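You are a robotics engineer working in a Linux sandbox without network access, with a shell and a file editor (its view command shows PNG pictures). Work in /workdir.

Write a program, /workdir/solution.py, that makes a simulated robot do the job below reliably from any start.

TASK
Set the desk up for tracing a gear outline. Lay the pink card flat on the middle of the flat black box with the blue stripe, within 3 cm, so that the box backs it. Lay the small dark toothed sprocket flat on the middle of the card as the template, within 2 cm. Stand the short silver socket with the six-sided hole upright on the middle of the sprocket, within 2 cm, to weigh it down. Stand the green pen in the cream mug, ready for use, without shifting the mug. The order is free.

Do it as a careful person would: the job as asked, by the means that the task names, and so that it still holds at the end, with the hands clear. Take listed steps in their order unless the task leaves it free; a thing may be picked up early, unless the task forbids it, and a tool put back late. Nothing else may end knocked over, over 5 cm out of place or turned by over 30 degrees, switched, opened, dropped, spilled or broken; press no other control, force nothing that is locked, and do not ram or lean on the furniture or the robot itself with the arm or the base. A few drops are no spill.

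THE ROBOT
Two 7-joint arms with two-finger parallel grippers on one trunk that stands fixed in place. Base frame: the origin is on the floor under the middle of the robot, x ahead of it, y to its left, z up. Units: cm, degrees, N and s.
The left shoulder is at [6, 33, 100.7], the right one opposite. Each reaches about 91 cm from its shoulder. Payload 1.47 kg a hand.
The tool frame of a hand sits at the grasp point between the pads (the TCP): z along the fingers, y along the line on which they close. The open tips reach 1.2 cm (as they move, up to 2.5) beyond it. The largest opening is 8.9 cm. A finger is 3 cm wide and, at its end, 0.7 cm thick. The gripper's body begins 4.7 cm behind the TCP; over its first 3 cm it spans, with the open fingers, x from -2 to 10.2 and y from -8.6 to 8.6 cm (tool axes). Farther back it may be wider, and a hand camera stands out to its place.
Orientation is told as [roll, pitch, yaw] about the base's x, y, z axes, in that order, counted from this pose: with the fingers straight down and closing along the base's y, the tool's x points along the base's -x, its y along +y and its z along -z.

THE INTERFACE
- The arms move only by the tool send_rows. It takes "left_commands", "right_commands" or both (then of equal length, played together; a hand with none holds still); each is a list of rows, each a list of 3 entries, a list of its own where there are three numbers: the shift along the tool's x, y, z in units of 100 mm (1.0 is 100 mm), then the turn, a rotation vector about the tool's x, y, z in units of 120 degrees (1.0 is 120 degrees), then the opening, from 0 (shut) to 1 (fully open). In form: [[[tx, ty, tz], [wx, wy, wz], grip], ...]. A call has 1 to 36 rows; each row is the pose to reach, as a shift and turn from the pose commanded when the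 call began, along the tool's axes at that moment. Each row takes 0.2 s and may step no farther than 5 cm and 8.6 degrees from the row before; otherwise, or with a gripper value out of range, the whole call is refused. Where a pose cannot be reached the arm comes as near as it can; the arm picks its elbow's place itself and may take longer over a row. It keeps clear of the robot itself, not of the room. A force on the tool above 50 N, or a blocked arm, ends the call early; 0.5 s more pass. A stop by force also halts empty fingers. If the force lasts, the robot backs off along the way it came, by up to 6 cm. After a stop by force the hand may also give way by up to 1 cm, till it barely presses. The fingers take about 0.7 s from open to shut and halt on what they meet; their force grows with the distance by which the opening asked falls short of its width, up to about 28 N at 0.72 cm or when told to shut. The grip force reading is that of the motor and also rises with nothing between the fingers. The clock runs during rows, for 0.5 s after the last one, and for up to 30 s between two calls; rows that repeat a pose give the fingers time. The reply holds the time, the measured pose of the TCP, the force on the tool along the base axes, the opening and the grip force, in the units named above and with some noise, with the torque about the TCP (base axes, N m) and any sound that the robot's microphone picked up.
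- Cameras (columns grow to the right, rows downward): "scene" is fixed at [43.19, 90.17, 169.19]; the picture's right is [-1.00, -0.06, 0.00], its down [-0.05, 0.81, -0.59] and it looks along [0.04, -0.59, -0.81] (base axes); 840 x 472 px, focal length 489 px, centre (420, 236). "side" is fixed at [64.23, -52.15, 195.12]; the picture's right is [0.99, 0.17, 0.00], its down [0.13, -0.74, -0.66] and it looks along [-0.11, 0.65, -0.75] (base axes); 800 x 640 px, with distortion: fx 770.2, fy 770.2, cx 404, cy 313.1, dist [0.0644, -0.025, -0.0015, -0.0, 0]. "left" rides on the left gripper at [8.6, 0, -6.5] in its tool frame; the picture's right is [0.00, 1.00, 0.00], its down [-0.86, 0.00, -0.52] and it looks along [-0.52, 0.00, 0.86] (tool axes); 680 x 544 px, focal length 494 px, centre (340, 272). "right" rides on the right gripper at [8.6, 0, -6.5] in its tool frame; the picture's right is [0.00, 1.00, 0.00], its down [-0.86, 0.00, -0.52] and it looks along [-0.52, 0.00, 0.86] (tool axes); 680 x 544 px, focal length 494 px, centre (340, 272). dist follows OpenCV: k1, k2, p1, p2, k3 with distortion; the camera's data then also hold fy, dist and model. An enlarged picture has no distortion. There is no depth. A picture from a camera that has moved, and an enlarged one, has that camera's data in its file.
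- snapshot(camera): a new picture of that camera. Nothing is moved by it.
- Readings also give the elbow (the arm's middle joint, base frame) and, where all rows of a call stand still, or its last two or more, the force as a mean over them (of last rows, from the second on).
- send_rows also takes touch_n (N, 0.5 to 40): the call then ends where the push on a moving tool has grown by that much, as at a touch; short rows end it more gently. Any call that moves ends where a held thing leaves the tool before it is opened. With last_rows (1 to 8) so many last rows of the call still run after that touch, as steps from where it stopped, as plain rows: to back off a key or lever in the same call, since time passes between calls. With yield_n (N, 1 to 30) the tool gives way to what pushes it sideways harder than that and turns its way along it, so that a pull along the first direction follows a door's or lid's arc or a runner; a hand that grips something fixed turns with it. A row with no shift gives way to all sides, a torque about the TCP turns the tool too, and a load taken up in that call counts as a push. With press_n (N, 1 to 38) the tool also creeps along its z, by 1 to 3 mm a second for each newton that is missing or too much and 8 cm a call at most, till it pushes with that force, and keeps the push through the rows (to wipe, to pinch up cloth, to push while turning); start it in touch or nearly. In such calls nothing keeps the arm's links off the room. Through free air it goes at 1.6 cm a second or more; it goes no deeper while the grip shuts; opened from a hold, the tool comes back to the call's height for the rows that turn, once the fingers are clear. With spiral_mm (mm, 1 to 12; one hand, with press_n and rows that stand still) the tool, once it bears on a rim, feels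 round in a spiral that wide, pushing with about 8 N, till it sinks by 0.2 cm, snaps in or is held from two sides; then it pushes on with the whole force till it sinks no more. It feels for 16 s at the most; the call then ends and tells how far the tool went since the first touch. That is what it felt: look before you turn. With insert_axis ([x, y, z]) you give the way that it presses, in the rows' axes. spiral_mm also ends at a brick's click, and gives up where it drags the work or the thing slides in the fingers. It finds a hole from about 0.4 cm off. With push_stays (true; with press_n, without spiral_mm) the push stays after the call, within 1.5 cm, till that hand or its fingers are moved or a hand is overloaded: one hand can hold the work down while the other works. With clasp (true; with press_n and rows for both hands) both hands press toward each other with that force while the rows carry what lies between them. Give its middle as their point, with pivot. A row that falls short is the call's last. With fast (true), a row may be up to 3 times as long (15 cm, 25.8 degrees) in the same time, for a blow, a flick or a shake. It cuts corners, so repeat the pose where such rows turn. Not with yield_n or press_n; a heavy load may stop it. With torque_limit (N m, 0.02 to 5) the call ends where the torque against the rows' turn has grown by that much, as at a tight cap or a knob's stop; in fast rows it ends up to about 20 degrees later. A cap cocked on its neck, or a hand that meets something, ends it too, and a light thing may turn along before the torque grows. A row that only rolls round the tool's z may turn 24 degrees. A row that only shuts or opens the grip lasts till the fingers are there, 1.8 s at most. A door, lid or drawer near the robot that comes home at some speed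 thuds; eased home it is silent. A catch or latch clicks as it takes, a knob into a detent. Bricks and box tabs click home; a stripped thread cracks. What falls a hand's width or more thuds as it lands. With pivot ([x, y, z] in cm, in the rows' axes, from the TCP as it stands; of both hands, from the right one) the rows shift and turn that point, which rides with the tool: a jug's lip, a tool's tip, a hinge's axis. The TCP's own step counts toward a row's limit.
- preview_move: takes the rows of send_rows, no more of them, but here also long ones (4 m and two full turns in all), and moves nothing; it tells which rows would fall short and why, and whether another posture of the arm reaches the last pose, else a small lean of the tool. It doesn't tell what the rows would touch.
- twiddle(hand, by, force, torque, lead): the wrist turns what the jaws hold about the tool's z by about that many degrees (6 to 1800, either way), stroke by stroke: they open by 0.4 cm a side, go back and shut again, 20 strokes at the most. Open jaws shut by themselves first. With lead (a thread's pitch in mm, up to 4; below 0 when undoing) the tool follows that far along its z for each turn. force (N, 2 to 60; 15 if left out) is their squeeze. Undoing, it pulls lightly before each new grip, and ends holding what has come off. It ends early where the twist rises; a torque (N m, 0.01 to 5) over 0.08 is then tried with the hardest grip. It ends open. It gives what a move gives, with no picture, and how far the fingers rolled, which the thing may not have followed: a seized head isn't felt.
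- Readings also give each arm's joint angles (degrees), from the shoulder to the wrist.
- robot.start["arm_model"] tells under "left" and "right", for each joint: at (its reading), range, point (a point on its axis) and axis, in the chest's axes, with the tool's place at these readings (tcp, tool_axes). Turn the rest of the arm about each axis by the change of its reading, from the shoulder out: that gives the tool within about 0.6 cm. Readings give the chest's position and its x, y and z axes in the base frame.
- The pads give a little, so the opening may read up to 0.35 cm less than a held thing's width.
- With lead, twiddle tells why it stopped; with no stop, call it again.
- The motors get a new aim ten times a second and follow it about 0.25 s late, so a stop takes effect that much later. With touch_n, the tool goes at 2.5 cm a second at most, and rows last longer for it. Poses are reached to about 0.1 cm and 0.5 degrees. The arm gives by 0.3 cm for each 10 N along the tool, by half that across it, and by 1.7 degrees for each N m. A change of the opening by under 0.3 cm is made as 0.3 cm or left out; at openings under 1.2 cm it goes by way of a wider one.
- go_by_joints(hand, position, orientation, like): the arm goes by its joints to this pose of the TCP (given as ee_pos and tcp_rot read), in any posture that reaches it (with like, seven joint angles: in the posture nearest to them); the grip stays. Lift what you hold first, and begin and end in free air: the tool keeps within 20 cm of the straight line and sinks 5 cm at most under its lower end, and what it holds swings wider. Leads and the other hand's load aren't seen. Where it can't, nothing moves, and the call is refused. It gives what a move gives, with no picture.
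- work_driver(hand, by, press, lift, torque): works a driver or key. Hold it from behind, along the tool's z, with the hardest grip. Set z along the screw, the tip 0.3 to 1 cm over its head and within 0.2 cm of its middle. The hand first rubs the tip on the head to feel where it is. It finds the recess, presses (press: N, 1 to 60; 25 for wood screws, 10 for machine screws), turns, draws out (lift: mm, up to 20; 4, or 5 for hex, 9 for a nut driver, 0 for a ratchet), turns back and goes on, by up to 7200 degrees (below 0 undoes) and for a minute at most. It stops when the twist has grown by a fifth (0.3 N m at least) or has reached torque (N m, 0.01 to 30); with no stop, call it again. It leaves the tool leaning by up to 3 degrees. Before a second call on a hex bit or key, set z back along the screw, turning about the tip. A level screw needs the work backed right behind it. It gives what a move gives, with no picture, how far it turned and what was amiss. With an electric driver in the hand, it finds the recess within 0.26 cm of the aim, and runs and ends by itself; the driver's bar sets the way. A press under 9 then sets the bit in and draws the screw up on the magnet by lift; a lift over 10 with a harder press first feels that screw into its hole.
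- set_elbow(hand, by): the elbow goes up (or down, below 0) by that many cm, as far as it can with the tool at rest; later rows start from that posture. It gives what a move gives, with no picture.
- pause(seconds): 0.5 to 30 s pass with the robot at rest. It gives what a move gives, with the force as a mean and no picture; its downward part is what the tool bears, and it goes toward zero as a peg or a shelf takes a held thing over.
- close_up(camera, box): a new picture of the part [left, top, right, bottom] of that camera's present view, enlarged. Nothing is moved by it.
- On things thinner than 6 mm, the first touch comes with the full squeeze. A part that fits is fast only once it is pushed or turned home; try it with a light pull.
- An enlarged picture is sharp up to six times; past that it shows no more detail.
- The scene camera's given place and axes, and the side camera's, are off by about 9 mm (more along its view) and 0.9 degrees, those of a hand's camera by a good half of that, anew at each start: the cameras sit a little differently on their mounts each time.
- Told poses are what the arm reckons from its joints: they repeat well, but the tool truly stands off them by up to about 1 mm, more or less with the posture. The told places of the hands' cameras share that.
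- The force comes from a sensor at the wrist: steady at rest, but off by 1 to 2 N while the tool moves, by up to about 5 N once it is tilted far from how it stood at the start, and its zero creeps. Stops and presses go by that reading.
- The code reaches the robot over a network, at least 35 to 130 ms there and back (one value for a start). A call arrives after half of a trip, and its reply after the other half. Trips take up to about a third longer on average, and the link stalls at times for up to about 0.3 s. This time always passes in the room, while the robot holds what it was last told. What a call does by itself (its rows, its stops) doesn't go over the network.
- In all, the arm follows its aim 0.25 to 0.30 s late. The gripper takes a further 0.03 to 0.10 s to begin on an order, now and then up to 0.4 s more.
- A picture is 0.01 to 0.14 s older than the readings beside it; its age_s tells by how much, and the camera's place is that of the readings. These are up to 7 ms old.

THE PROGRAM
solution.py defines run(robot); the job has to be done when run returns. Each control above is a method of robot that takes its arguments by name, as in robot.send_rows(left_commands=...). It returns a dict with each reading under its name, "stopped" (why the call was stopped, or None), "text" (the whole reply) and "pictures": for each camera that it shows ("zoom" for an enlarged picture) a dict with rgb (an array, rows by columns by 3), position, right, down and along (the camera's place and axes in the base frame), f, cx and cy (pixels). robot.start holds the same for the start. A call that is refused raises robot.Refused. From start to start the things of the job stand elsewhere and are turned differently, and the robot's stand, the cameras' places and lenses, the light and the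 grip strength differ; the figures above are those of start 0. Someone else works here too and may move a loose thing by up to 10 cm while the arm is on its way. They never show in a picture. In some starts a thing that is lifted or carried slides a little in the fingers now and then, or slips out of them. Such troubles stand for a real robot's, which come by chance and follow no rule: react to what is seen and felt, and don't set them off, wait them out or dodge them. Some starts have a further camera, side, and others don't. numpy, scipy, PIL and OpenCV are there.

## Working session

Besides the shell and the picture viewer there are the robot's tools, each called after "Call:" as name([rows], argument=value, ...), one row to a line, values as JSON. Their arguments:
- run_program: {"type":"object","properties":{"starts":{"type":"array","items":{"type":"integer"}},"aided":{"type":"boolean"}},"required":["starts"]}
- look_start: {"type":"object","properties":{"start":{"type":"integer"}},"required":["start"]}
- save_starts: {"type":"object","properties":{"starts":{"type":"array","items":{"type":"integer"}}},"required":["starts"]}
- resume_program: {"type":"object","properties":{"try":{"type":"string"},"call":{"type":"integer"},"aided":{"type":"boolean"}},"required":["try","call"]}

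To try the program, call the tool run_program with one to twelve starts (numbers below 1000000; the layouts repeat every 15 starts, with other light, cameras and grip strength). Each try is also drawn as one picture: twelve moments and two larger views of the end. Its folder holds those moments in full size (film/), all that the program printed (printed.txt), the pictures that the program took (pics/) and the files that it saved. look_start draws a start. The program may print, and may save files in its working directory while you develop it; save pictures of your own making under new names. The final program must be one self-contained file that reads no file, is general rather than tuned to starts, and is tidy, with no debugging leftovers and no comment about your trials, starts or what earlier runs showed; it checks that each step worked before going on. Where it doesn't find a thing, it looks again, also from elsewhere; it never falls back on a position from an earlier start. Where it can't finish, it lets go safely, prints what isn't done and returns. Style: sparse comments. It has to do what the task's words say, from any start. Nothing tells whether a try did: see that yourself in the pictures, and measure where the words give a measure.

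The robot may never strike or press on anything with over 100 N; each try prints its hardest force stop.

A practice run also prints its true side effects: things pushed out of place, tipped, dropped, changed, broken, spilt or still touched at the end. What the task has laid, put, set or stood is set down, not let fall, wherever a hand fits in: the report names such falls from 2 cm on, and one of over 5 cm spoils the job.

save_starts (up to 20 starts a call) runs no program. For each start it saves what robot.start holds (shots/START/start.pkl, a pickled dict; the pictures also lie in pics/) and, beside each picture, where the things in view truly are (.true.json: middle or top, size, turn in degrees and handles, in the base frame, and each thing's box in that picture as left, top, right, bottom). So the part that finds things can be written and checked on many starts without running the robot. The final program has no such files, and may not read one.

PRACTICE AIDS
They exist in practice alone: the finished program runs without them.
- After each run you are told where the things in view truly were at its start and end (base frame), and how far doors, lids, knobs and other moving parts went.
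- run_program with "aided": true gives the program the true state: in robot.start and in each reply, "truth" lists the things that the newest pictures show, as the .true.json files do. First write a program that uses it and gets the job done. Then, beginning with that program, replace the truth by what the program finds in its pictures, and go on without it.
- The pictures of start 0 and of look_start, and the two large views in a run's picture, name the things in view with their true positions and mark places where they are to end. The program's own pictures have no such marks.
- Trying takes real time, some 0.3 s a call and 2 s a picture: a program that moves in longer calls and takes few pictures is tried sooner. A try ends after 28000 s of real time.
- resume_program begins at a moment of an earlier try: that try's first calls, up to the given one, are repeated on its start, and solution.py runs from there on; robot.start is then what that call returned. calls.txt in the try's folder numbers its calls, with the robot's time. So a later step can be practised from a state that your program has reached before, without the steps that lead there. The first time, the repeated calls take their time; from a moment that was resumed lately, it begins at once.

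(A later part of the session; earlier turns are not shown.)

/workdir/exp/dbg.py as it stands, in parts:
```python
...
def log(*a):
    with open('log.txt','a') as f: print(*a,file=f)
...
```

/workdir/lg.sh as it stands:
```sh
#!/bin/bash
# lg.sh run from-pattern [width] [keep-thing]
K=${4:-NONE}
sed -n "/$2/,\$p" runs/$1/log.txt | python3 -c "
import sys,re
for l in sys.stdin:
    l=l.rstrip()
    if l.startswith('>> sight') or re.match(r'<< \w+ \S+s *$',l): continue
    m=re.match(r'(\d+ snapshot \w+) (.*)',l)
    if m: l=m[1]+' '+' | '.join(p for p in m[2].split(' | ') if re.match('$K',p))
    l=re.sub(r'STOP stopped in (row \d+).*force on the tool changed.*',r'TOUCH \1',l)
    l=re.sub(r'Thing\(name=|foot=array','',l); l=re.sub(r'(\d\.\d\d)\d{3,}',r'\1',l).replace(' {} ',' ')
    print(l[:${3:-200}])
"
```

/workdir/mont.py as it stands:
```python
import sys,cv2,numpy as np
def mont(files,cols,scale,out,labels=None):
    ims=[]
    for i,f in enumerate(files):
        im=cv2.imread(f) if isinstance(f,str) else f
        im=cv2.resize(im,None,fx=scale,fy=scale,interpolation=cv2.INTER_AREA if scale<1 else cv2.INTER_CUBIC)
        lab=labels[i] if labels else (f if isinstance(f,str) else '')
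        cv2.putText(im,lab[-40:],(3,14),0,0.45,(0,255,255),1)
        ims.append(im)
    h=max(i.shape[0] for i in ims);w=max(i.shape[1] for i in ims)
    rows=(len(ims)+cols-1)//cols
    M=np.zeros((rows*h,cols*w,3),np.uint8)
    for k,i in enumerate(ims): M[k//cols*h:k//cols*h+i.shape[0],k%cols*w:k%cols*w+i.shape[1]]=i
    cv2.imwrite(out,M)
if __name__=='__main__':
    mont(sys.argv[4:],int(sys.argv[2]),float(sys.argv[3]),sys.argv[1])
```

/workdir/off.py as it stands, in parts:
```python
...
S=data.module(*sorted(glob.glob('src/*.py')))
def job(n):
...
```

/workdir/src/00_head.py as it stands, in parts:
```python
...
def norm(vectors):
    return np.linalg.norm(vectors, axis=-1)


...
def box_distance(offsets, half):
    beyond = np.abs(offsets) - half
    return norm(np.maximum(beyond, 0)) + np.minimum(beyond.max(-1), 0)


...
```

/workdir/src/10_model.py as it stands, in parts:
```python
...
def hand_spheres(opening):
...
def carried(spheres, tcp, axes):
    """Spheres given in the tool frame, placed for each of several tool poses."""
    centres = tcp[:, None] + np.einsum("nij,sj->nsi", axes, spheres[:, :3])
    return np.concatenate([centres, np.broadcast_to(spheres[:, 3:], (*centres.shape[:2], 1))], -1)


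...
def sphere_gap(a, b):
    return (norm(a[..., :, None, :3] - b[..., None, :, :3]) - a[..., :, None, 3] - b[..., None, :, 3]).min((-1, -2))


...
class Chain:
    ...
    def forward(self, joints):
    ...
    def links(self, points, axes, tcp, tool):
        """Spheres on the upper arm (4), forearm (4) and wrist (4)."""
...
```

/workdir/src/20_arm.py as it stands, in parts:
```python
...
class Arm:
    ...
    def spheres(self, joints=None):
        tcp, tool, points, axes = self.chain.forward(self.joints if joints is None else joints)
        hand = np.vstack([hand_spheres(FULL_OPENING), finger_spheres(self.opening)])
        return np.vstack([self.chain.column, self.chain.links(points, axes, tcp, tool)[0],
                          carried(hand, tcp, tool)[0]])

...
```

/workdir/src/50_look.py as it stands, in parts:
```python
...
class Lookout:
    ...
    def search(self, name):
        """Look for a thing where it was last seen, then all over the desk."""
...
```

Call:
run_program(starts=[3,5,6,7,8,9], aided=true)

```text
start 3: the program ran to its end; ended at 428 s after 227 calls; force stops 0; side effects: none; picture: runs/021_start3/film.png
truly, at the start (base frame, cm): index card middle [39.5, -17.6, 82.1], turned -86.0 degrees; drive belt box middle [60.7, -3.9, 84.0], turned -17.0 degrees; thirteen-tooth sprocket middle [61.6, -28.9, 82.3], turned 37.0 degrees; socket middle [80.4, 4.6, 83.8], turned -49.0 degrees; pen middle [33.9, -2.1, 82.5], turned -125.0 degrees; mug middle [57.9, 35.6, 86.7], turned -173.0 degrees
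truly, at the end (base frame, cm): index card middle [60.6, -3.6, 86.1], turned -115.0 degrees; drive belt box middle [60.7, -3.9, 84.0], turned -17.0 degrees; thirteen-tooth sprocket middle [61.4, -4.4, 86.5], turned 30.0 degrees; socket middle [61.7, -4.6, 88.6], turned -106.0 degrees; pen middle [60.8, 37.7, 89.4], turned -122.0 degrees; mug middle [57.9, 35.6, 86.7], turned -173.0 degrees
truly, parts that move: key cabinet door turns from 0 (shut) to 105 (open) degrees: 0 at the start, 0 to 0 on the way, 0 at the end; radio volume knob turns from 0 (shut) to 270 (open) degrees: 0 at the start, 0 to 0 on the way, 0 at the end; radio tuning knob turns from 0 (shut) to 270 (open) degrees: 0 at the start, 0 to 0 on the way, 0 at the end
Setback: the left arm refused a move: it found no way there; nothing moved
Setback: the left arm refused a move: it found no way there; nothing moved
Setback: the left arm refused a move: it found no way there; nothing moved
Setback: the left arm refused a move: it found no way there; nothing moved
Setback: the left arm fell short
Setback: the left arm refused a move: it found no way there; nothing moved
Setback: no clear way for the left arm
The desk is set up.

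start 5: the program ran to its end; ended at 412 s after 233 calls; force stops 0; side effects: none; picture: runs/021_start5/film.png
truly, at the start (base frame, cm): index card middle [55.2, 21.5, 82.1], turned -86.0 degrees; drive belt box middle [49.6, 4.4, 84.0], turned 83.0 degrees; thirteen-tooth sprocket middle [47.8, -34.0, 82.3], turned 86.0 degrees; socket middle [57.4, 33.4, 83.8], turned 121.0 degrees; pen middle [46.9, -13.1, 82.5], turned -132.0 degrees; mug middle [54.9, 45.9, 86.7], turned 167.0 degrees
truly, at the end (base frame, cm): index card middle [49.1, 3.8, 86.1], turned -7.0 degrees; drive belt box middle [49.6, 4.4, 84.0], turned 83.0 degrees; thirteen-tooth sprocket middle [49.3, 3.3, 86.5], turned -178.0 degrees; socket middle [49.4, 3.3, 88.6], turned 76.0 degrees; pen middle [55.7, 47.5, 89.4], turned -71.0 degrees; mug middle [54.9, 45.9, 86.7], turned 167.0 degrees
truly, parts that move: key cabinet door turns from 0 (shut) to 105 (open) degrees: 0 at the start, 0 to 0 on the way, 0 at the end; radio volume knob turns from 0 (shut) to 270 (open) degrees: 0 at the start, 0 to 0 on the way, 0 at the end; radio tuning knob turns from 0 (shut) to 270 (open) degrees: 0 at the start, 0 to 0 on the way, 0 at the end
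Setback: the pen is no longer where it was
Setback: the right arm refused a move: it found no way there; nothing moved
Setback: the right arm fell short
Setback: the right arm refused a move: it found no way there; nothing moved
Setback: the right arm refused a move: it found no way there; nothing moved
Setback: the right arm refused a move: it found no way there; nothing moved
The desk is set up.

start 6: the program ran to its end; ended at 265 s after 141 calls; force stops 0; side effects: none; picture: runs/021_start6/film.png
truly, at the start (base frame, cm): index card middle [29.5, 8.1, 82.1], turned -86.0 degrees; drive belt box middle [64.0, 7.1, 84.0], turned -100.0 degrees; thirteen-tooth sprocket middle [44.4, -37.9, 82.3], turned -117.0 degrees; socket middle [64.6, 42.2, 83.8], turned 127.0 degrees; pen middle [45.1, 7.4, 82.5], turned 94.0 degrees; mug middle [51.8, 43.3, 86.7], turned -149.0 degrees; ring binder middle [65.0, 55.0, 97.9], turned -90.0 degrees
truly, at the end (base frame, cm): index card middle [63.9, 7.7, 86.1], turned 171.0 degrees; drive belt box middle [64.0, 7.1, 84.0], turned -100.0 degrees; thirteen-tooth sprocket middle [63.8, 8.2, 86.5], turned -55.0 degrees; socket middle [63.9, 8.3, 88.6], turned 92.0 degrees; pen middle [45.1, 7.4, 82.5], turned 94.0 degrees; mug middle [51.8, 43.3, 86.7], turned -149.0 degrees
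truly, parts that move: key cabinet door turns from 0 (shut) to 105 (open) degrees: 0 at the start, 0 to 0 on the way, 0 at the end; radio volume knob turns from 0 (shut) to 270 (open) degrees: 0 at the start, 0 to 0 on the way, 0 at the end; heater fan turns from 0 (shut) to 360 (open) degrees: 0 at the start, 0 to 0 on the way, 0 at the end; desk chest top drawer slides from 0 (shut) to 416 (open) mm: 0 at the start, 0 to 0 on the way, 0 at the end; desk chest second drawer slides from 0 (shut) to 416 (open) mm: 0 at the start, 0 to 0 on the way, 0 at the end; radio tuning knob turns from 0 (shut) to 270 (open) degrees: 0 at the start, 0 to 0 on the way, 0 at the end; gasket chest top drawer slides from 0 (shut) to 384 (open) mm: 0 at the start, 0 to 0 on the way, 0 at the end; gasket chest second drawer slides from 0 (shut) to 384 (open) mm: 0 at the start, 0 to 0 on the way, 0 at the end
Setback: the pen is out of reach
Setback: the pen is out of reach
Setback: the pen is out of reach
Setback: the pen is out of reach
Setback: the pen is out of reach
Setback: the pen is out of reach
Setback: the pen is out of reach
Setback: the pen is out of reach
Not done: the pen does not stand in the mug.

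start 7: the program ran to its end; ended at 649 s after 316 calls; force stops 0; side effects: none; picture: runs/021_start7/film.png
truly, at the start (base frame, cm): index card middle [47.6, -12.8, 82.1], turned -86.0 degrees; drive belt box middle [70.1, -9.6, 84.0], turned -114.0 degrees; thirteen-tooth sprocket middle [45.4, -36.0, 82.3], turned 95.0 degrees; socket middle [58.6, 7.4, 83.8], turned -112.0 degrees; pen middle [56.4, -33.5, 82.5], turned 92.0 degrees; mug middle [44.4, 33.2, 86.7], turned -35.0 degrees
truly, at the end (base frame, cm): index card middle [69.7, -9.9, 86.1], turned -68.0 degrees; drive belt box middle [70.1, -9.6, 84.0], turned -114.0 degrees; thirteen-tooth sprocket middle [70.9, -9.7, 86.5], turned 144.0 degrees; socket middle [70.6, -9.7, 88.6], turned -166.0 degrees; pen middle [42.2, 36.2, 89.4], turned -78.0 degrees; mug middle [44.4, 33.2, 86.7], turned -35.0 degrees
truly, parts that move: key cabinet door turns from 0 (shut) to 105 (open) degrees: 0 at the start, 0 to 0 on the way, 0 at the end; radio volume knob turns from 0 (shut) to 270 (open) degrees: 0 at the start, 0 to 0 on the way, 0 at the end; radio tuning knob turns from 0 (shut) to 270 (open) degrees: 0 at the start, 0 to 0 on the way, 0 at the end
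Setback: the left arm refused a move: it found no way there; nothing moved
The desk is set up.

start 8: the program ran to its end; ended at 309 s after 182 calls; force stops 0; side effects: none; picture: runs/021_start8/film.png
truly, at the start (base frame, cm): index card middle [41.8, 28.6, 82.1], turned -86.0 degrees; drive belt box middle [77.4, 18.6, 84.0], turned -91.0 degrees; thirteen-tooth sprocket middle [49.9, -13.9, 82.3], turned -51.0 degrees; socket middle [78.5, 50.7, 83.8], turned -91.0 degrees; pen middle [49.7, -1.7, 82.5], turned 16.0 degrees; mug middle [59.7, 51.2, 86.7], turned -49.0 degrees
truly, at the end (base frame, cm): index card middle [78.1, 19.0, 86.1], turned -172.0 degrees; drive belt box middle [77.4, 18.6, 84.0], turned -91.0 degrees; thirteen-tooth sprocket middle [77.9, 19.2, 86.5], turned -108.0 degrees; socket middle [77.9, 19.2, 88.6], turned -152.0 degrees; pen middle [58.2, 54.8, 89.4], turned -90.0 degrees; mug middle [59.7, 51.2, 86.7], turned -49.0 degrees
truly, parts that move: key cabinet door turns from 0 (shut) to 105 (open) degrees: 0 at the start, 0 to 0 on the way, 0 at the end
Setback: the left arm refused a move: it found no way there; nothing moved
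Setback: the left arm refused a move: it found no way there; nothing moved
Setback: the socket slipped
Setback: the socket has moved
The desk is set up.

start 9: the program ran to its end; ended at 379 s after 173 calls; force stops 0; side effects: none; picture: runs/021_start9/film.png
truly, at the start (base frame, cm): index card middle [33.9, 32.2, 82.1], turned -86.0 degrees; drive belt box middle [69.1, 2.2, 84.0], turned 60.0 degrees; thirteen-tooth sprocket middle [82.6, -18.5, 82.3], turned -48.0 degrees; socket middle [76.2, 36.3, 83.8], turned -26.0 degrees; pen middle [42.6, -3.4, 82.5], turned 50.0 degrees; mug middle [59.2, 33.1, 86.7], turned -97.0 degrees
truly, at the end (base frame, cm): index card middle [68.7, 1.9, 86.1], turned -28.0 degrees; drive belt box middle [69.1, 2.2, 84.0], turned 60.0 degrees; thirteen-tooth sprocket middle [68.1, 1.5, 86.5], turned -7.0 degrees; socket middle [68.4, 1.5, 88.6], turned -55.0 degrees; pen middle [60.6, 36.8, 89.5], turned -125.0 degrees; mug middle [59.2, 33.1, 86.7], turned -97.0 degrees
truly, parts that move: key cabinet door turns from 0 (shut) to 105 (open) degrees: 0 at the start, 0 to 0 on the way, 0 at the end; heater fan turns from 0 (shut) to 360 (open) degrees: 0 at the start, 0 to 0 on the way, 0 at the end; radio volume knob turns from 0 (shut) to 270 (open) degrees: 0 at the start, 0 to 0 on the way, 0 at the end; radio tuning knob turns from 0 (shut) to 270 (open) degrees: 0 at the start, 0 to 0 on the way, 0 at the end
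The desk is set up.
```

```bash
cd /workdir; for s in 3 5 7 8; do echo == $s; grep -n -B1 -A1 REFUSED runs/021_start$s/log.txt | grep -v '^--' | sed -E 's/ F \[[^]]*\] op/ op/; s/ 0 \{\}//; s/it found no way there; nothing moved//; s/^[0-9]+[-:]//' | cut -c1-170 | head -32; done
```

```text
== 3
70 t143.0 send_ left 8 {} [25.88, -17.94, 90.12] [89.9, -0.1, -90.0] op 0.23 17.3 q [56, 50, 49, 111, -108, 121, -126]  
71 go_by_joints REFUSED  [ 45.  32.  39. 113. -83. 104. -86.]
72 go_by_joints REFUSED  [  51.   41.   44.  112.  -96.  112. -106.]
73 go_by_joints REFUSED  [  53.   45.   46.  111. -102.  116. -116.]
!! lay the left arm refused a move: 
>> put_down
74 go_by_joints REFUSED  [  40.   35.   50.  115.  -99.  111. -128.]
75 go_by_joints REFUSED  [  48.   43.   50.  113. -103.  116. -127.]
!! put_down the left arm refused a move: 
>> put_down
76 go_by_joints REFUSED  [  58.   15.   34.  119.  -68.   86. -153.]
77 go_by_joints REFUSED  [  57.   32.   41.  115.  -88.  103. -140.]
78 go_by_joints REFUSED  [  56.   41.   45.  113.  -98.  112. -133.]
79 go_by_joints REFUSED  [  56.   46.   47.  112. -103.  116. -129.]
!! put_down the left arm refused a move: 
>> put_down
80 go_by_joints REFUSED  [  63.   15.   21.  123.  -78.   83. -145.]
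81 go_by_joints REFUSED  [  59.   33.   35.  117.  -93.  102. -135.]
82 go_by_joints REFUSED  [  58.   41.   42.  114. -101.  111. -130.]
83 go_by_joints REFUSED  [  57.   46.   45.  112. -104.  116. -128.]
!! put_down the left arm refused a move: 
116 t213.8 go_by left [35.86, -2.14, 101.07] [86.4, -2.5, -51.3] op 3.51 0.1 q [66, 24, 18, 109, -71, 114, -128]  
117 go_by_joints REFUSED  [  78.   37.   21.  116.  -82.  114. -134.]
118 go_by_joints REFUSED  [  72.   30.   19.  113.  -76.  114. -131.]
!! lay the left arm refused a move: 
146 t282.3 go_by left [40.21, 39.09, 166.07] [-123.3, 79.9, 80.1] op 8.87 0.0 q [0, -30, 0, 79, -36, 41, 18]  
147 go_by_joints REFUSED  [-30. -40.   0. 100.   0. 105.   0.]
148 t283.9 go_by left [37.79, 48.25, 145.69] [-12.5, 54.3, -158.7] op 8.87 0.1 q [-16, -35, 0, 90, -18, 73, 10]  
== 5
92 t163.2 send_ right 8 {} [35.65, 20.58, 90.19] [-89.9, 0.0, 100.0] op 0.23 23.8 q [64, 37, 20, 114, -112, 90, -123]  
93 go_by_joints REFUSED  [  63.   31.   21.  115. -111.   88. -127.]
!! lay the right arm refused a move: 
126 t230.5 go_by right [53.18, -9.54, 116.99] [84.1, 8.1, -130.1] op 3.63 0.0 q [25, 4, 30, 111, -84, 92, 33]  like [34, 3, 21, 111, -84, 92, 33] [ 53.2  -9.6 117. ]
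127 go_by_joints REFUSED  [  55.   18.   28.  115. -112.   87.   44.]
128 t232.5 go_by right [48.54, 5.45, 113.59] [91.8, 6.3, -106.6] op 3.63 0.1 q [41, 10, 28, 113, -98, 90, 39]  
129 go_by_joints REFUSED  [  55.   18.   28.  115. -112.   87.   44.]
130 t233.8 go_by right [43.77, 12.89, 111.35] [94.9, 4.5, -93.9] op 3.63 0.1 q [45, 14, 31, 114, -106, 89, 41]  
131 go_by_joints REFUSED  [  55.   18.   28.  115. -112.   87.   44.]
132 t234.9 go_by right [40.81, 16.38, 110.09] [96.0, 3.7, -87.6] op 3.63 0.1 q [50, 16, 30, 115, -109, 88, 43]  
133 go_by_joints REFUSED  [  55.   18.   28.  115. -112.   87.   44.]
!! lay the right arm refused a move: 
<< plan_pinch 2.5s ('right', 'cost 11.1 z[ 0.94  0.34 -0.  ] q[95, 44, -2, 114, -105, 83, 69]')
134 go_by_joints REFUSED  [  70.   26.   15.  115. -107.   85.   53.]
135 go_by_joints REFUSED  [  60.   21.   22.  115. -108.   87.   48.]
136 t239.5 go_by right [39.5, 17.68, 106.93] [94.4, 3.5, -85.6] op 3.63 0.1 q [55, 18, 26, 115, -109, 88, 45]  
137 go_by_joints REFUSED  [  60.   21.   22.  115. -108.   87.   48.]
!! lay the right arm refused a move: 
<< plan_pinch 2.8s ('right', 'cost 11.1 z[ 0.94  0.34 -0.  ] q[71, 47, 25, 115, -117, 98, -116]')
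138 go_by_joints REFUSED  [  62.   30.   26.  117. -112.   92.  -37.]
139 t244.2 go_by right [36.57, 19.59, 101.6] [94.6, -42.5, -85.2] op 3.63 0.1 q [60, 24, 25, 116, -110, 89, 4]  
140 go_by_joints REFUSED  [  62.   30.   26.  117. -112.   92.  -37.]
141 t245.5 go_by right [35.01, 20.38, 98.97] [96.8, -65.4, -86.6] op 3.63 0.1 q [62, 26, 24, 116, -110, 90, -16]  
142 go_by_joints REFUSED  [  62.   30.   26.  117. -112.   92.  -37.]
!! lay the right arm refused a move: 
== 7
78 t154.1 send_ left 8 {} [30.87, -12.34, 90.18] [-90.1, 0.0, 90.1] op 0.24 24.6 q [84, 30, 6, 123, -92, 93, 62]  
79 go_by_joints REFUSED  [ 66.  33.   5.  95. -67.  80.  28.]
80 go_by_joints REFUSED  [ 75.  31.   6. 109. -80.  86.  45.]
81 go_by_joints REFUSED  [ 80.  30.   6. 116. -86.  89.  54.]
!! lay the left arm refused a move: 
== 8
97 t193.4 go_by left [35.3, -6.38, 88.96] [-48.6, -1.8, 127.9] op 3.61 0.0 q [70, 22, 3, 108, -46, 78, 42]  
98 go_by_joints REFUSED  [ 77.  25.   4. 115. -69.  85.  50.]
99 t194.6 go_by left [35.46, -6.7, 89.62] [-59.9, -1.2, 120.2] op 3.61 0.1 q [74, 23, 3, 112, -58, 81, 46]  
100 go_by_joints REFUSED  [ 77.  25.   4. 115. -69.  85.  50.]
!! lay the left arm refused a move: 
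<< plan_pinch 1.6s ('left', 'cost 9.9 z[ 1.  0. -0.] q[60, 54, 41, 114, -105, 119, 66]')
101 go_by_joints REFUSED  [ 65.  32.  25. 116. -79.  99.  52.]
102 go_by_joints REFUSED  [ 69.  28.  14. 114. -69.  90.  49.]
103 t197.6 go_by left [34.71, -6.62, 89.01] [-65.3, -3.7, 117.1] op 3.61 0.0 q [71, 26, 9, 113, -63, 85, 47]  
104 t198.6 go_by left [33.88, -6.97, 88.76] [-70.3, -5.1, 113.9] op 3.61 0.1 q [69, 28, 14, 114, -69, 90, 49]  
105 go_by_joints REFUSED  [ 65.  32.  25. 116. -79.  99.  52.]
106 t199.6 go_by left [32.99, -7.6, 88.6] [-74.6, -6.5, 110.5] op 3.61 0.1 q [67, 30, 19, 114, -74, 94, 50]  
107 go_by_joints REFUSED  [ 65.  32.  25. 116. -79.  99.  52.]
!! lay the left arm refused a move: 
```

```bash
cd /workdir && grep -E '^>> (advance|set_aside|slide |grasp)|^!! advance' runs/021_start7/log.txt | sed -E 's/Thing\(name=|foot=array//g' | cut -c1-100 | head -70
```

```text
>> advance survey
>> advance pen
>> grasp 'pen', ([ 56.2 , -33.52,  81.95]), yaw=91.5, score=0.9984273910522461)
>> advance card
>> slide 'card', ([ 47.58, -12.81,  81.95]), yaw=94.0, score=0.9562432765960693)
>> advance card
>> slide 'card', ([ 33.45, -12.42,  81.95]), yaw=94.5, score=0.9419169108072917)
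>> advance card
!! advance the left arm refused a move: it found no way there; nothing moved
>> advance card
>> slide 'card', ([ 37.53, -13.  ,  81.95]), yaw=89.0, score=0.968005359172821)
>> advance card
>> advance sprocket
>> slide 'sprocket', ([ 45.32, -36.  ,  81.95]), yaw=12.69230769230769, score=1.0)
>> advance sprocket
>> slide 'sprocket', ([ 37.44, -33.68,  81.95]), yaw=-3.4615384615384626, score=1.0)
>> advance sprocket
>> advance sprocket
>> slide 'sprocket', ([ 37.58, -33.6 ,  81.95]), yaw=-2.3076923076923084, score=1.0)
>> advance sprocket
>> advance sprocket
>> slide 'sprocket', ([ 37.66, -33.6 ,  81.95]), yaw=-4.615384615384616, score=1.0)
>> advance sprocket
>> advance sprocket
>> slide 'sprocket', ([ 37.71, -33.6 ,  81.95]), yaw=-4.615384615384616, score=1.0)
>> advance sprocket
>> advance sprocket
>> slide 'sprocket', ([ 37.76, -33.6 ,  81.95]), yaw=-4.615384615384616, score=1.0)
>> advance sprocket
>> advance sprocket
>> slide 'sprocket', ([ 38.06, -32.6 ,  81.95]), yaw=6.9230769230769225, score=1.0)
>> advance sprocket
>> slide 'sprocket', ([ 38.34, -31.58,  81.95]), yaw=-2.307692307692308, score=1.0)
>> advance sprocket
>> slide 'sprocket', ([ 35.66, -29.06,  81.95]), yaw=2.3076923076923075, score=1.0)
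>> advance sprocket
>> advance sprocket
>> slide 'sprocket', ([ 35.82, -29.02,  81.95]), yaw=2.3076923076923075, score=1.0)
>> advance sprocket
>> slide 'sprocket', ([ 33.32, -19.8 ,  81.95]), yaw=2.307692307692307, score=1.0)
>> advance sprocket
>> advance socket
>> grasp 'socket', ([58.55,  7.3 , 81.95]), yaw=0.0, score=1.0)
>> advance check
```

```bash
cd /workdir && ./lg.sh 021_start7 '>> advance sprocket' 165 'sprocket' | grep -E 'press_n|touch_n|snapshot|<< sight' | sed -E 's/ q \[.*//' | head -44; for s in 3 5 8 9; do echo == $s; ./lg.sh 021_start$s '>> advance card' 165 'sprocket' | grep -E 'press_n|>> slide ' | sed -E 's/ op .*//; s/yaw.*//; s/send_ //; s/\{.*\}//'; done
```

```text
129 snapshot right sprocket [45.4, -36.0, 82.3] y95.0 t0
<< sight 0.1s 'sprocket', ([ 45.38, -36.04,  81.95]), yaw=-15.0, score=1.0)
131 t258.9 send_ right 7 {'touch_n': 2.5} [46.31, -36.06, 85.04] [-0.1, -0.1, 75.1] F [0.1, -0.1, 0.0] op 3.6 0.1
132 t264.3 send_ right 24 {'press_n': 7.0} [33.59, -29.99, 84.98] [-0.9, 0.0, 75.0] F [2.5, -2.4, 6.9] op 3.68 1.9
135 snapshot right sprocket [37.5, -33.6, 82.3] y80.0 t0
<< sight 0.1s 'sprocket', ([ 37.46, -33.68,  81.95]), yaw=-3.46, score=1.0)
137 snapshot right sprocket [37.5, -33.6, 82.3] y80.0 t0
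<< sight 0.1s 'sprocket', ([ 37.44, -33.68,  81.95]), yaw=-3.46, score=1.0)
139 snapshot right sprocket [37.5, -33.6, 82.3] y80.0 t0
<< sight 0.1s 'sprocket', ([ 37.39, -33.68,  81.95]), yaw=-3.46, score=1.0)
141 t287.2 send_ right 7 {'touch_n': 2.5} [38.2, -33.7, 85.04] [0.1, -0.1, 60.1] F [0.0, -0.1, 0.2] op 3.6 0.2
142 t292.4 send_ right 23 {'press_n': 7.0} [33.33, -21.74, 84.43] [-0.1, 0.0, 60.0] F [-2.4, -5.2, 9.2] op 3.65 0.8
145 snapshot right sprocket [37.5, -33.6, 82.3] y81.0 t0
<< sight 0.1s None
147 snapshot right sprocket [37.5, -33.6, 82.3] y81.0 t0
<< sight 0.1s None
150 snapshot right sprocket [37.5, -33.6, 82.3] y81.0 t0
<< sight 0.1s 'sprocket', ([ 37.58, -33.6 ,  81.95]), yaw=-2.30, score=1.0)
153 snapshot right sprocket [37.5, -33.6, 82.3] y81.0 t0
<< sight 0.0s 'sprocket', ([ 37.46, -33.68,  81.95]), yaw=-2.30, score=1.0)
155 t321.2 send_ right 7 {'touch_n': 2.5} [38.25, -33.61, 85.02] [0.0, -0.1, 45.1] F [0.1, -0.2, 0.5] op 3.65 0.0
156 t326.4 send_ right 23 {'press_n': 7.0} [33.32, -21.75, 84.44] [-0.2, 0.0, 45.0] F [-0.5, -3.2, 6.1] op 3.6 0.4
159 snapshot right sprocket [37.6, -33.6, 82.3] y79.0 t0
<< sight 0.1s None
161 snapshot right sprocket [37.6, -33.6, 82.3] y79.0 t0
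<< sight 0.1s None
164 snapshot right sprocket [37.6, -33.6, 82.3] y79.0 t0
<< sight 0.1s 'sprocket', ([ 37.66, -33.6 ,  81.95]), yaw=-4.61, score=1.0)
167 snapshot right sprocket [37.6, -33.6, 82.3] y79.0 t0
<< sight 0.1s 'sprocket', ([ 37.58, -33.68,  81.95]), yaw=-3.46, score=1.0)
169 t354.4 send_ right 7 {'touch_n': 2.5} [38.4, -33.68, 85.04] [0.1, 0.3, 45.1] F [-0.3, -0.2, 0.8] op 3.6 0.0
170 t359.6 send_ right 23 {'press_n': 7.0} [33.38, -21.68, 84.4] [-0.2, 0.0, 45.0] F [-0.5, -3.7, 6.4] op 3.6 0.7
173 snapshot right sprocket [37.7, -33.6, 82.3] y79.0 t0
<< sight 0.1s None
175 snapshot right sprocket [37.7, -33.6, 82.3] y79.0 t0
<< sight 0.1s None
178 snapshot right sprocket [37.7, -33.6, 82.3] y79.0 t0
<< sight 0.1s 'sprocket', ([ 37.71, -33.6 ,  81.95]), yaw=-4.61, score=1.0)
181 snapshot right sprocket [37.7, -33.6, 82.3] y79.0 t0
<< sight 0.1s 'sprocket', ([ 37.6 , -33.66,  81.95]), yaw=-4.61, score=1.0)
183 t388.5 send_ right 7 {'touch_n': 2.5} [38.43, -33.65, 85.04] [0.1, 0.2, 44.9] F [-1.3, -0.7, 4.2] op 3.65 0.0
184 t393.7 send_ right 23 {'press_n': 7.0} [33.3, -21.69, 84.41] [-0.3, -0.1, 45.1] F [-0.4, -3.6, 6.1] op 3.6 0.4
187 snapshot right sprocket [37.7, -33.6, 82.3] y79.0 t0
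<< sight 0.1s None
== 3
>> slide 'card', ([ 39.55, -17.68,  81.93]), 
51 t107.7 left 21  [29.45, -17.71, 84.63] [0.2, 0.2, -179.8] F [2.5, -0.4, 6.1]
>> slide 'card', ([ 28.2 , -17.82,  81.93]), 
59 t119.9 left 9  [28.13, -17.94, 84.64] [0.2, 0.3, -179.8] F [3.4, 0.1, 7.2]
>> slide 'card', ([ 27.84, -17.71,  81.93]), 
100 t188.3 left 9  [28.14, -17.87, 84.55] [-0.5, -0.4, 15.1] F [3.2, 0.0, 6.5]
>> slide 'card', ([ 32.6 , -21.82,  81.93]), 
110 t203.6 left 15  [28.1, -21.89, 84.62] [-0.2, -0.2, 15.3] F [3.1, 0.0, 6.3]
>> slide 'sprocket', ([ 61.84, -29.13,  81.93]), 
157 t304.2 right 36  [38.95, -29.03, 85.11] [0.2, 0.4, -150.0] F [2.7, -0.2, 6.6]
>> slide 'sprocket', ([ 37.74, -29.02,  81.93]), 
165 t335.1 right 32  [28.52, -11.05, 85.06] [0.2, 0.1, -134.8] F [1.5, -2.5, 6.6]
>> slide 'sprocket', ([ 27.6 , -11.13,  81.93]), 
173 t348.0 right 8  [27.22, -11.02, 85.08] [0.1, 0.2, -135.2] F [1.4, -0.2, 5.5]
== 5
>> slide 'card', ([55.16, 21.43, 81.96]), 
67 t122.0 left 29  [39.46, 21.35, 84.66] [0.1, 0.4, -179.9] F [2.9, 0.5, 7.4]
>> slide 'card', ([38.35, 21.19, 81.96]), 
77 t136.4 left 9  [37.84, 21.1, 84.67] [0.1, 0.4, -179.9] F [2.1, 1.2, 6.4]
>> slide 'card', ([43.05, 25.06, 81.96]), 
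111 t203.1 left 15  [37.9, 25.05, 84.66] [0.1, 0.4, -179.9] F [2.0, -0.4, 6.0]
>> slide 'card', ([36.59, 25.  , 81.96]), 
119 t216.9 left 7  [37.81, 24.92, 84.66] [0.0, 0.4, 180.0] F [1.3, 0.2, 6.3]
>> slide 'sprocket', ([ 47.66, -34.02,  81.96]), 
170 t310.5 right 19  [38.6, -33.98, 85.0] [0.3, 0.3, -150.1] F [2.1, -1.1, 6.4]
>> slide 'sprocket', ([ 37.52, -33.94,  81.96]), 
178 t325.2 right 9  [37.08, -33.96, 85.02] [0.1, 0.4, -150.1] F [2.2, 0.2, 7.7]
== 8
>> slide 'card', ([41.83, 28.24, 82.1 ]), 
52 t112.8 left 14  [37.84, 28.23, 84.79] [0.1, 0.5, 179.9] F [2.2, 0.3, 5.9]
>> slide 'sprocket', ([ 49.86, -13.86,  82.1 ]), 
85 t174.2 left 22  [38.6, -14.03, 85.26] [0.1, 0.6, 150.3] F [1.8, 1.3, 8.4]
>> slide 'sprocket', ([ 37.68, -13.97,  82.1 ]), 
92 t186.5 left 9  [37.09, -14.1, 85.24] [0.1, 0.4, 150.0] F [2.7, 0.0, 6.4]
== 9
>> slide 'card', ([33.87, 32.33, 81.97]), 
51 t123.1 left 15  [32.83, 26.37, 84.65] [0.0, 0.1, 179.9] F [-1.5, 3.3, 9.3]
>> slide 'sprocket', ([ 82.79, -18.57,  81.97]), 
90 t221.3 right 22  [71.61, -18.08, 85.46] [1.0, 31.1, -134.7] F [4.6, 1.3, 13.2]
>> slide 'sprocket', ([ 70.34, -18.1 ,  81.97]), 
100 t251.2 right 23  [58.91, -17.77, 85.34] [0.5, 15.5, -135.0] F [3.4, 0.2, 9.6]
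>> slide 'sprocket', ([ 57.54, -18.1 ,  81.97]), 
108 t272.2 right 36  [34.62, -18.0, 85.05] [0.4, 0.2, -119.8] F [2.4, 0.6, 6.6]
109 t273.0 right 1  [34.28, -18.05, 85.05] [-0.2, 0.1, -120.2] F [0.6, 0.9, 9.7]
>> slide 'sprocket', ([ 33.36, -18.18,  81.97]), 
117 t288.9 right 9  [31.98, -18.06, 85.04] [0.1, 0.2, -119.9] F [1.2, -0.8, 8.1]
```

```bash
cd /workdir && python3 mont.py v/a.png 3 0.6 $(python3 pc.py 021_start7 135 150 164) && cat pc.py | head -20
```

```text
"""pc.py run n1 n2 ... : picture files for the logged call numbers"""
import sys,glob,re
def files(run):
    d='/workdir/runs/'+run
    snaps=[int(l.split()[0]) for l in open(d+'/log.txt') if re.match(r'\d+ snapshot',l)]
    fs=[f for f in sorted(glob.glob(d+'/pics/*.png')) if '/000_' not in f]
    return dict(zip(snaps,fs))
if __name__=='__main__':
    F=files(sys.argv[1]); print(' '.join(F[int(n)] for n in sys.argv[2:]))
```

View /workdir/v/a.png

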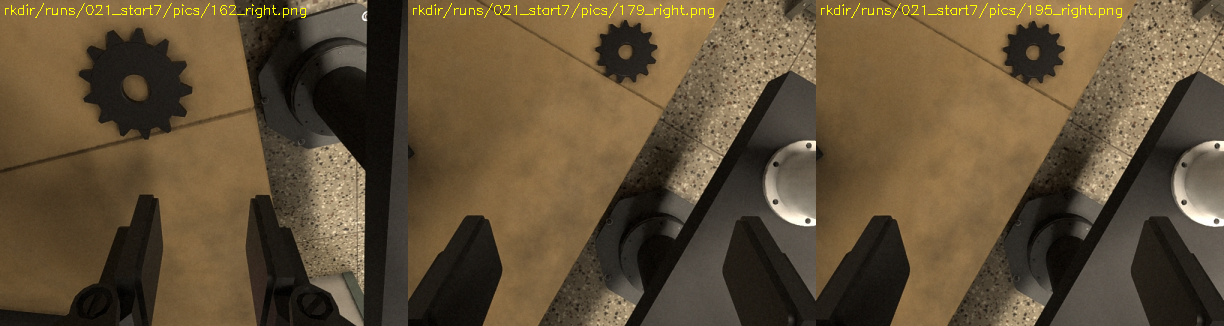

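```bash
cd /workdir && cat > t11.py <<'EOF'
from off import *
import re
JJ={}
def parts(n,side,q,op):
    if n not in JJ: JJ[n]=job(n)
    J,R=JJ[n]; a=J.arms[side=='right']
    q=np.atleast_2d(np.array(q,float)); tcp,tool,points,axes=a.chain.forward(q); links=a.chain.links(points,axes,tcp,tool)
    hand=S.carried(np.vstack([S.hand_spheres(op),[0,0,0,op/2+2]]),tcp,tool); whole=np.concatenate([links,hand],1)[0]
    mast=S.norm(whole[:,:2]-[-10,0])-3-whole[:,3]; plate=S.box_distance(whole[:,:3]-[2,0,37],np.array([15.5,47,37]))-whole[:,3]
    o=a.other.spheres(); D=S.norm(whole[:,None,:3]-o[None,:,:3])-whole[:,None,3]-o[None,:,3]; i,j=np.unravel_index(D.argmin(),D.shape)
    return D.min(),mast.min(),plate.min(),'mast %4.1f(%2d) plate %4.1f other %4.1f(%2d,%2d) self %4.1f wrist %s'%(mast.min(),mast.argmin(),plate.min(),D.min(),i,j,S.sphere_gap(hand,links[:,:6])[0],points[0,5])
ok=[];bad=[]
for f in sorted(glob.glob('runs/02[01]*/log.txt')):
    n=int(f.split('start')[1].split('/')[0]); L=open(f).read().split('\n'); cur={}; side=None
    for k,l in enumerate(L):
        m=re.match(r'(\d+) t\S+ (\S+) (\w+) .* op (\S+) .* q (\[[^]]*\])',l)
        if m:
            cur[m[3]]=(eval(m[5]),float(m[4])); side=m[3]
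            if m[2]=='go_by' and 'STOP' not in l: ok.append((parts(n,side,*cur[side]),n,side,cur[side][0]))
        elif 'REFUSED' in l and 'refused a move' in L[k+1] and '[' in l:
            side=re.search('the (\w+) arm',L[k+1])[1]; g=[float(x) for x in l.split('[')[1].strip(' ]').split()]
            print(n,l.split()[0],side,'from',cur[side][0],parts(n,side,*cur[side])[3]); print('        to',np.array(g,int).tolist(),parts(n,side,g,cur[side][1])[3])
for key in(0,1):
    print('accepted')
    for p,n,s,q in sorted(ok,key=lambda o:o[0][key])[:9]: print(n,s,q,p[3])
EOF
python3 t11.py 2>&1 | grep -v Syntax
```

```text
  side=re.search('the (\w+) arm',L[k+1])[1]; g=[float(x) for x in l.split('[')[1].strip(' ]').split()]
3 73 left from [56, 50, 49, 111, -108, 121, -126] mast  7.4( 9) plate 10.4 other  3.6( 8, 0) self 15.8 wrist [  0.8 -13.3  96.2]
        to [53, 45, 46, 111, -102, 116, -116] mast 10.8( 9) plate 11.9 other  2.3( 8, 0) self 17.5 wrist [  5.2 -13.7  98.2]
3 75 left from [56, 50, 49, 111, -108, 121, -126] mast  7.4( 9) plate 10.4 other  3.6( 8, 0) self 15.8 wrist [  0.8 -13.3  96.2]
        to [48, 43, 50, 113, -103, 116, -127] mast 11.4( 9) plate 13.9 other  2.8(28, 0) self 16.9 wrist [  6.4 -13.  100.1]
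3 79 left from [56, 50, 49, 111, -108, 121, -126] mast  7.4( 9) plate 10.4 other  3.6( 8, 0) self 15.8 wrist [  0.8 -13.3  96.2]
        to [56, 46, 47, 112, -103, 116, -129] mast  8.0( 9) plate 10.8 other  3.3( 8, 0) self 16.6 wrist [  1.9 -13.1  97.5]
3 83 left from [56, 50, 49, 111, -108, 121, -126] mast  7.4( 9) plate 10.4 other  3.6( 8, 0) self 15.8 wrist [  0.8 -13.3  96.2]
        to [57, 46, 45, 112, -104, 116, -128] mast  8.3( 9) plate 10.6 other  3.3( 8, 0) self 16.8 wrist [  2.3 -13.1  96.8]
3 118 left from [66, 24, 18, 109, -71, 114, -128] mast 14.4( 7) plate 23.7 other  3.4(28, 0) self 17.3 wrist [ 13.1 -13.4 108.4]
        to [72, 30, 19, 113, -76, 114, -131] mast 10.2( 7) plate 16.6 other  3.0(28, 0) self 16.9 wrist [  7.3 -13.  101.8]
5 93 right from [64, 37, 20, 114, -112, 90, -123] mast 15.1( 3) plate 11.3 other  5.2( 9, 0) self 20.8 wrist [12.8 11.9 96.2]
        to [63, 31, 21, 115, -111, 88, -127] mast 14.7( 7) plate 15.9 other  5.0(28, 0) self 20.8 wrist [ 12.8  11.7 100.4]
5 133 right from [50, 16, 30, 115, -109, 88, 43] mast 15.9( 7) plate 28.6 other  6.9(28, 0) self 20.8 wrist [ 15.9   9.6 112.3]
        to [55, 18, 28, 115, -112, 87, 44] mast 14.4( 7) plate 27.2 other  5.0(28, 0) self 20.8 wrist [ 13.7  10.4 110.7]
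5 137 right from [55, 18, 26, 115, -109, 88, 45] mast 15.4( 7) plate 27.1 other  5.6(28, 0) self 20.8 wrist [ 15.1  10.2 110.5]
        to [60, 21, 22, 115, -108, 87, 48] mast 14.9( 7) plate 24.2 other  4.4(28, 0) self 20.8 wrist [ 14.2  10.8 107.9]
5 142 right from [62, 26, 24, 116, -110, 90, -16] mast 13.2( 7) plate 16.8 other  3.7(28, 0) self 20.8 wrist [ 11.4  11.3 104. ]
        to [62, 30, 26, 117, -112, 92, -37] mast 12.4( 7) plate 12.4 other  4.8(28, 0) self 20.9 wrist [ 10.   11.2 100.9]
7 81 left from [84, 30, 6, 123, -92, 93, 62] mast  7.8( 7) plate 10.4 other  7.1( 8, 0) self 20.8 wrist [ 6.4 -8.7 96.6]
        to [80, 30, 6, 116, -86, 89, 54] mast 10.4( 4) plate 12.9 other  4.8(28, 0) self 20.8 wrist [  9.7 -11.6  99.5]
8 100 left from [74, 23, 3, 112, -58, 81, 46] mast 14.1( 4) plate 16.5 other  4.2(28, 0) self 20.6 wrist [ 16.6 -11.7 106.9]
        to [77, 25, 4, 115, -69, 85, 50] mast 12.5( 4) plate 15.7 other  3.5(28, 0) self 20.7 wrist [ 13.4 -11.5 103.8]
8 107 left from [67, 30, 19, 114, -74, 94, 50] mast 13.3( 7) plate 13.0 other  3.2(28, 0) self 20.8 wrist [ 11.2 -12.3 101.4]
        to [65, 32, 25, 116, -79, 99, 52] mast 11.4( 7) plate 11.5 other  4.5(28, 0) self 20.5 wrist [  8.5 -11.7  99.8]
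accepted
13 right [98, 49, 4, 104, -91, 93, -117] mast  0.6( 4) plate  1.5 other  1.5(23, 3) self 20.8 wrist [-3.5 14.1 89. ]
9 left [93, 44, 10, 115, -92, 97, 69] mast  1.3( 7) plate  1.6 other  1.8(24, 3) self 20.6 wrist [-3.1 -9.8 89.3]
2 left [93, 48, 10, 106, -94, 96, -116] mast  2.4( 4) plate  1.8 other  2.2(23, 3) self 20.7 wrist [ -3.4 -13.4  89.5]
13 right [98, 44, -4, 106, -86, 91, -118] mast  2.2( 4) plate  6.6 other  2.7( 9, 0) self 20.8 wrist [ 2.1 14.8 92.4]
7 left [62, 41, 41, 128, -113, 109, 64] mast  2.8(10) plate  5.7 other  2.8(24, 2) self 18.9 wrist [-1.1 -5.3 93.2]
3 left [79, 59, 36, 99, -96, 121, -116] mast  3.0( 7) plate  1.4 other  2.8(22, 3) self 16.4 wrist [ -8.9 -14.6  89. ]
7 left [63, 49, 39, 125, -116, 112, 67] mast  3.2(10) plate  1.4 other  3.0(24, 3) self 18.3 wrist [-0.9 -5.7 89.1]
8 left [67, 30, 19, 114, -74, 94, 50] mast 13.3( 7) plate 13.0 other  3.2(28, 0) self 20.8 wrist [ 11.2 -12.3 101.4]
7 left [85, 23, 2, 118, -64, 87, 58] mast  9.5( 7) plate 12.8 other  3.2(28, 0) self 20.8 wrist [  8.5 -10.8 103.9]
accepted
13 right [98, 49, 4, 104, -91, 93, -117] mast  0.6( 4) plate  1.5 other  1.5(23, 3) self 20.8 wrist [-3.5 14.1 89. ]
7 left [93, 45, 11, 114, -82, 101, 70] mast  1.0( 7) plate  1.0 other  4.6(24, 3) self 20.3 wrist [ -3.8 -10.   89. ]
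7 left [94, 45, 10, 113, -83, 101, 69] mast  1.1( 7) plate  1.6 other  3.9(24, 3) self 20.3 wrist [ -4.  -10.4  89.3]
9 left [93, 44, 10, 115, -92, 97, 69] mast  1.3( 7) plate  1.6 other  1.8(24, 3) self 20.6 wrist [-3.1 -9.8 89.3]
13 left [92, 45, 12, 113, -83, 102, 69] mast  1.4( 7) plate  1.6 other  4.2(24, 3) self 20.1 wrist [ -3.8 -10.5  89.5]
3 right [79, 46, 24, 115, -48, 117, 87] mast  1.6( 8) plate  1.5 other  9.3( 9, 0) self 17.1 wrist [-2.  10.2 89.9]
13 right [98, 44, -4, 106, -86, 91, -118] mast  2.2( 4) plate  6.6 other  2.7( 9, 0) self 20.8 wrist [ 2.1 14.8 92.4]
2 left [93, 48, 10, 106, -94, 96, -116] mast  2.4( 4) plate  1.8 other  2.2(23, 3) self 20.7 wrist [ -3.4 -13.4  89.5]
3 left [65, 31, 42, 116, -87, 112, -114] mast  2.8( 7) plate 15.5 other  3.7( 8, 4) self 18.3 wrist [ -2.7 -10.8 103.8]
```

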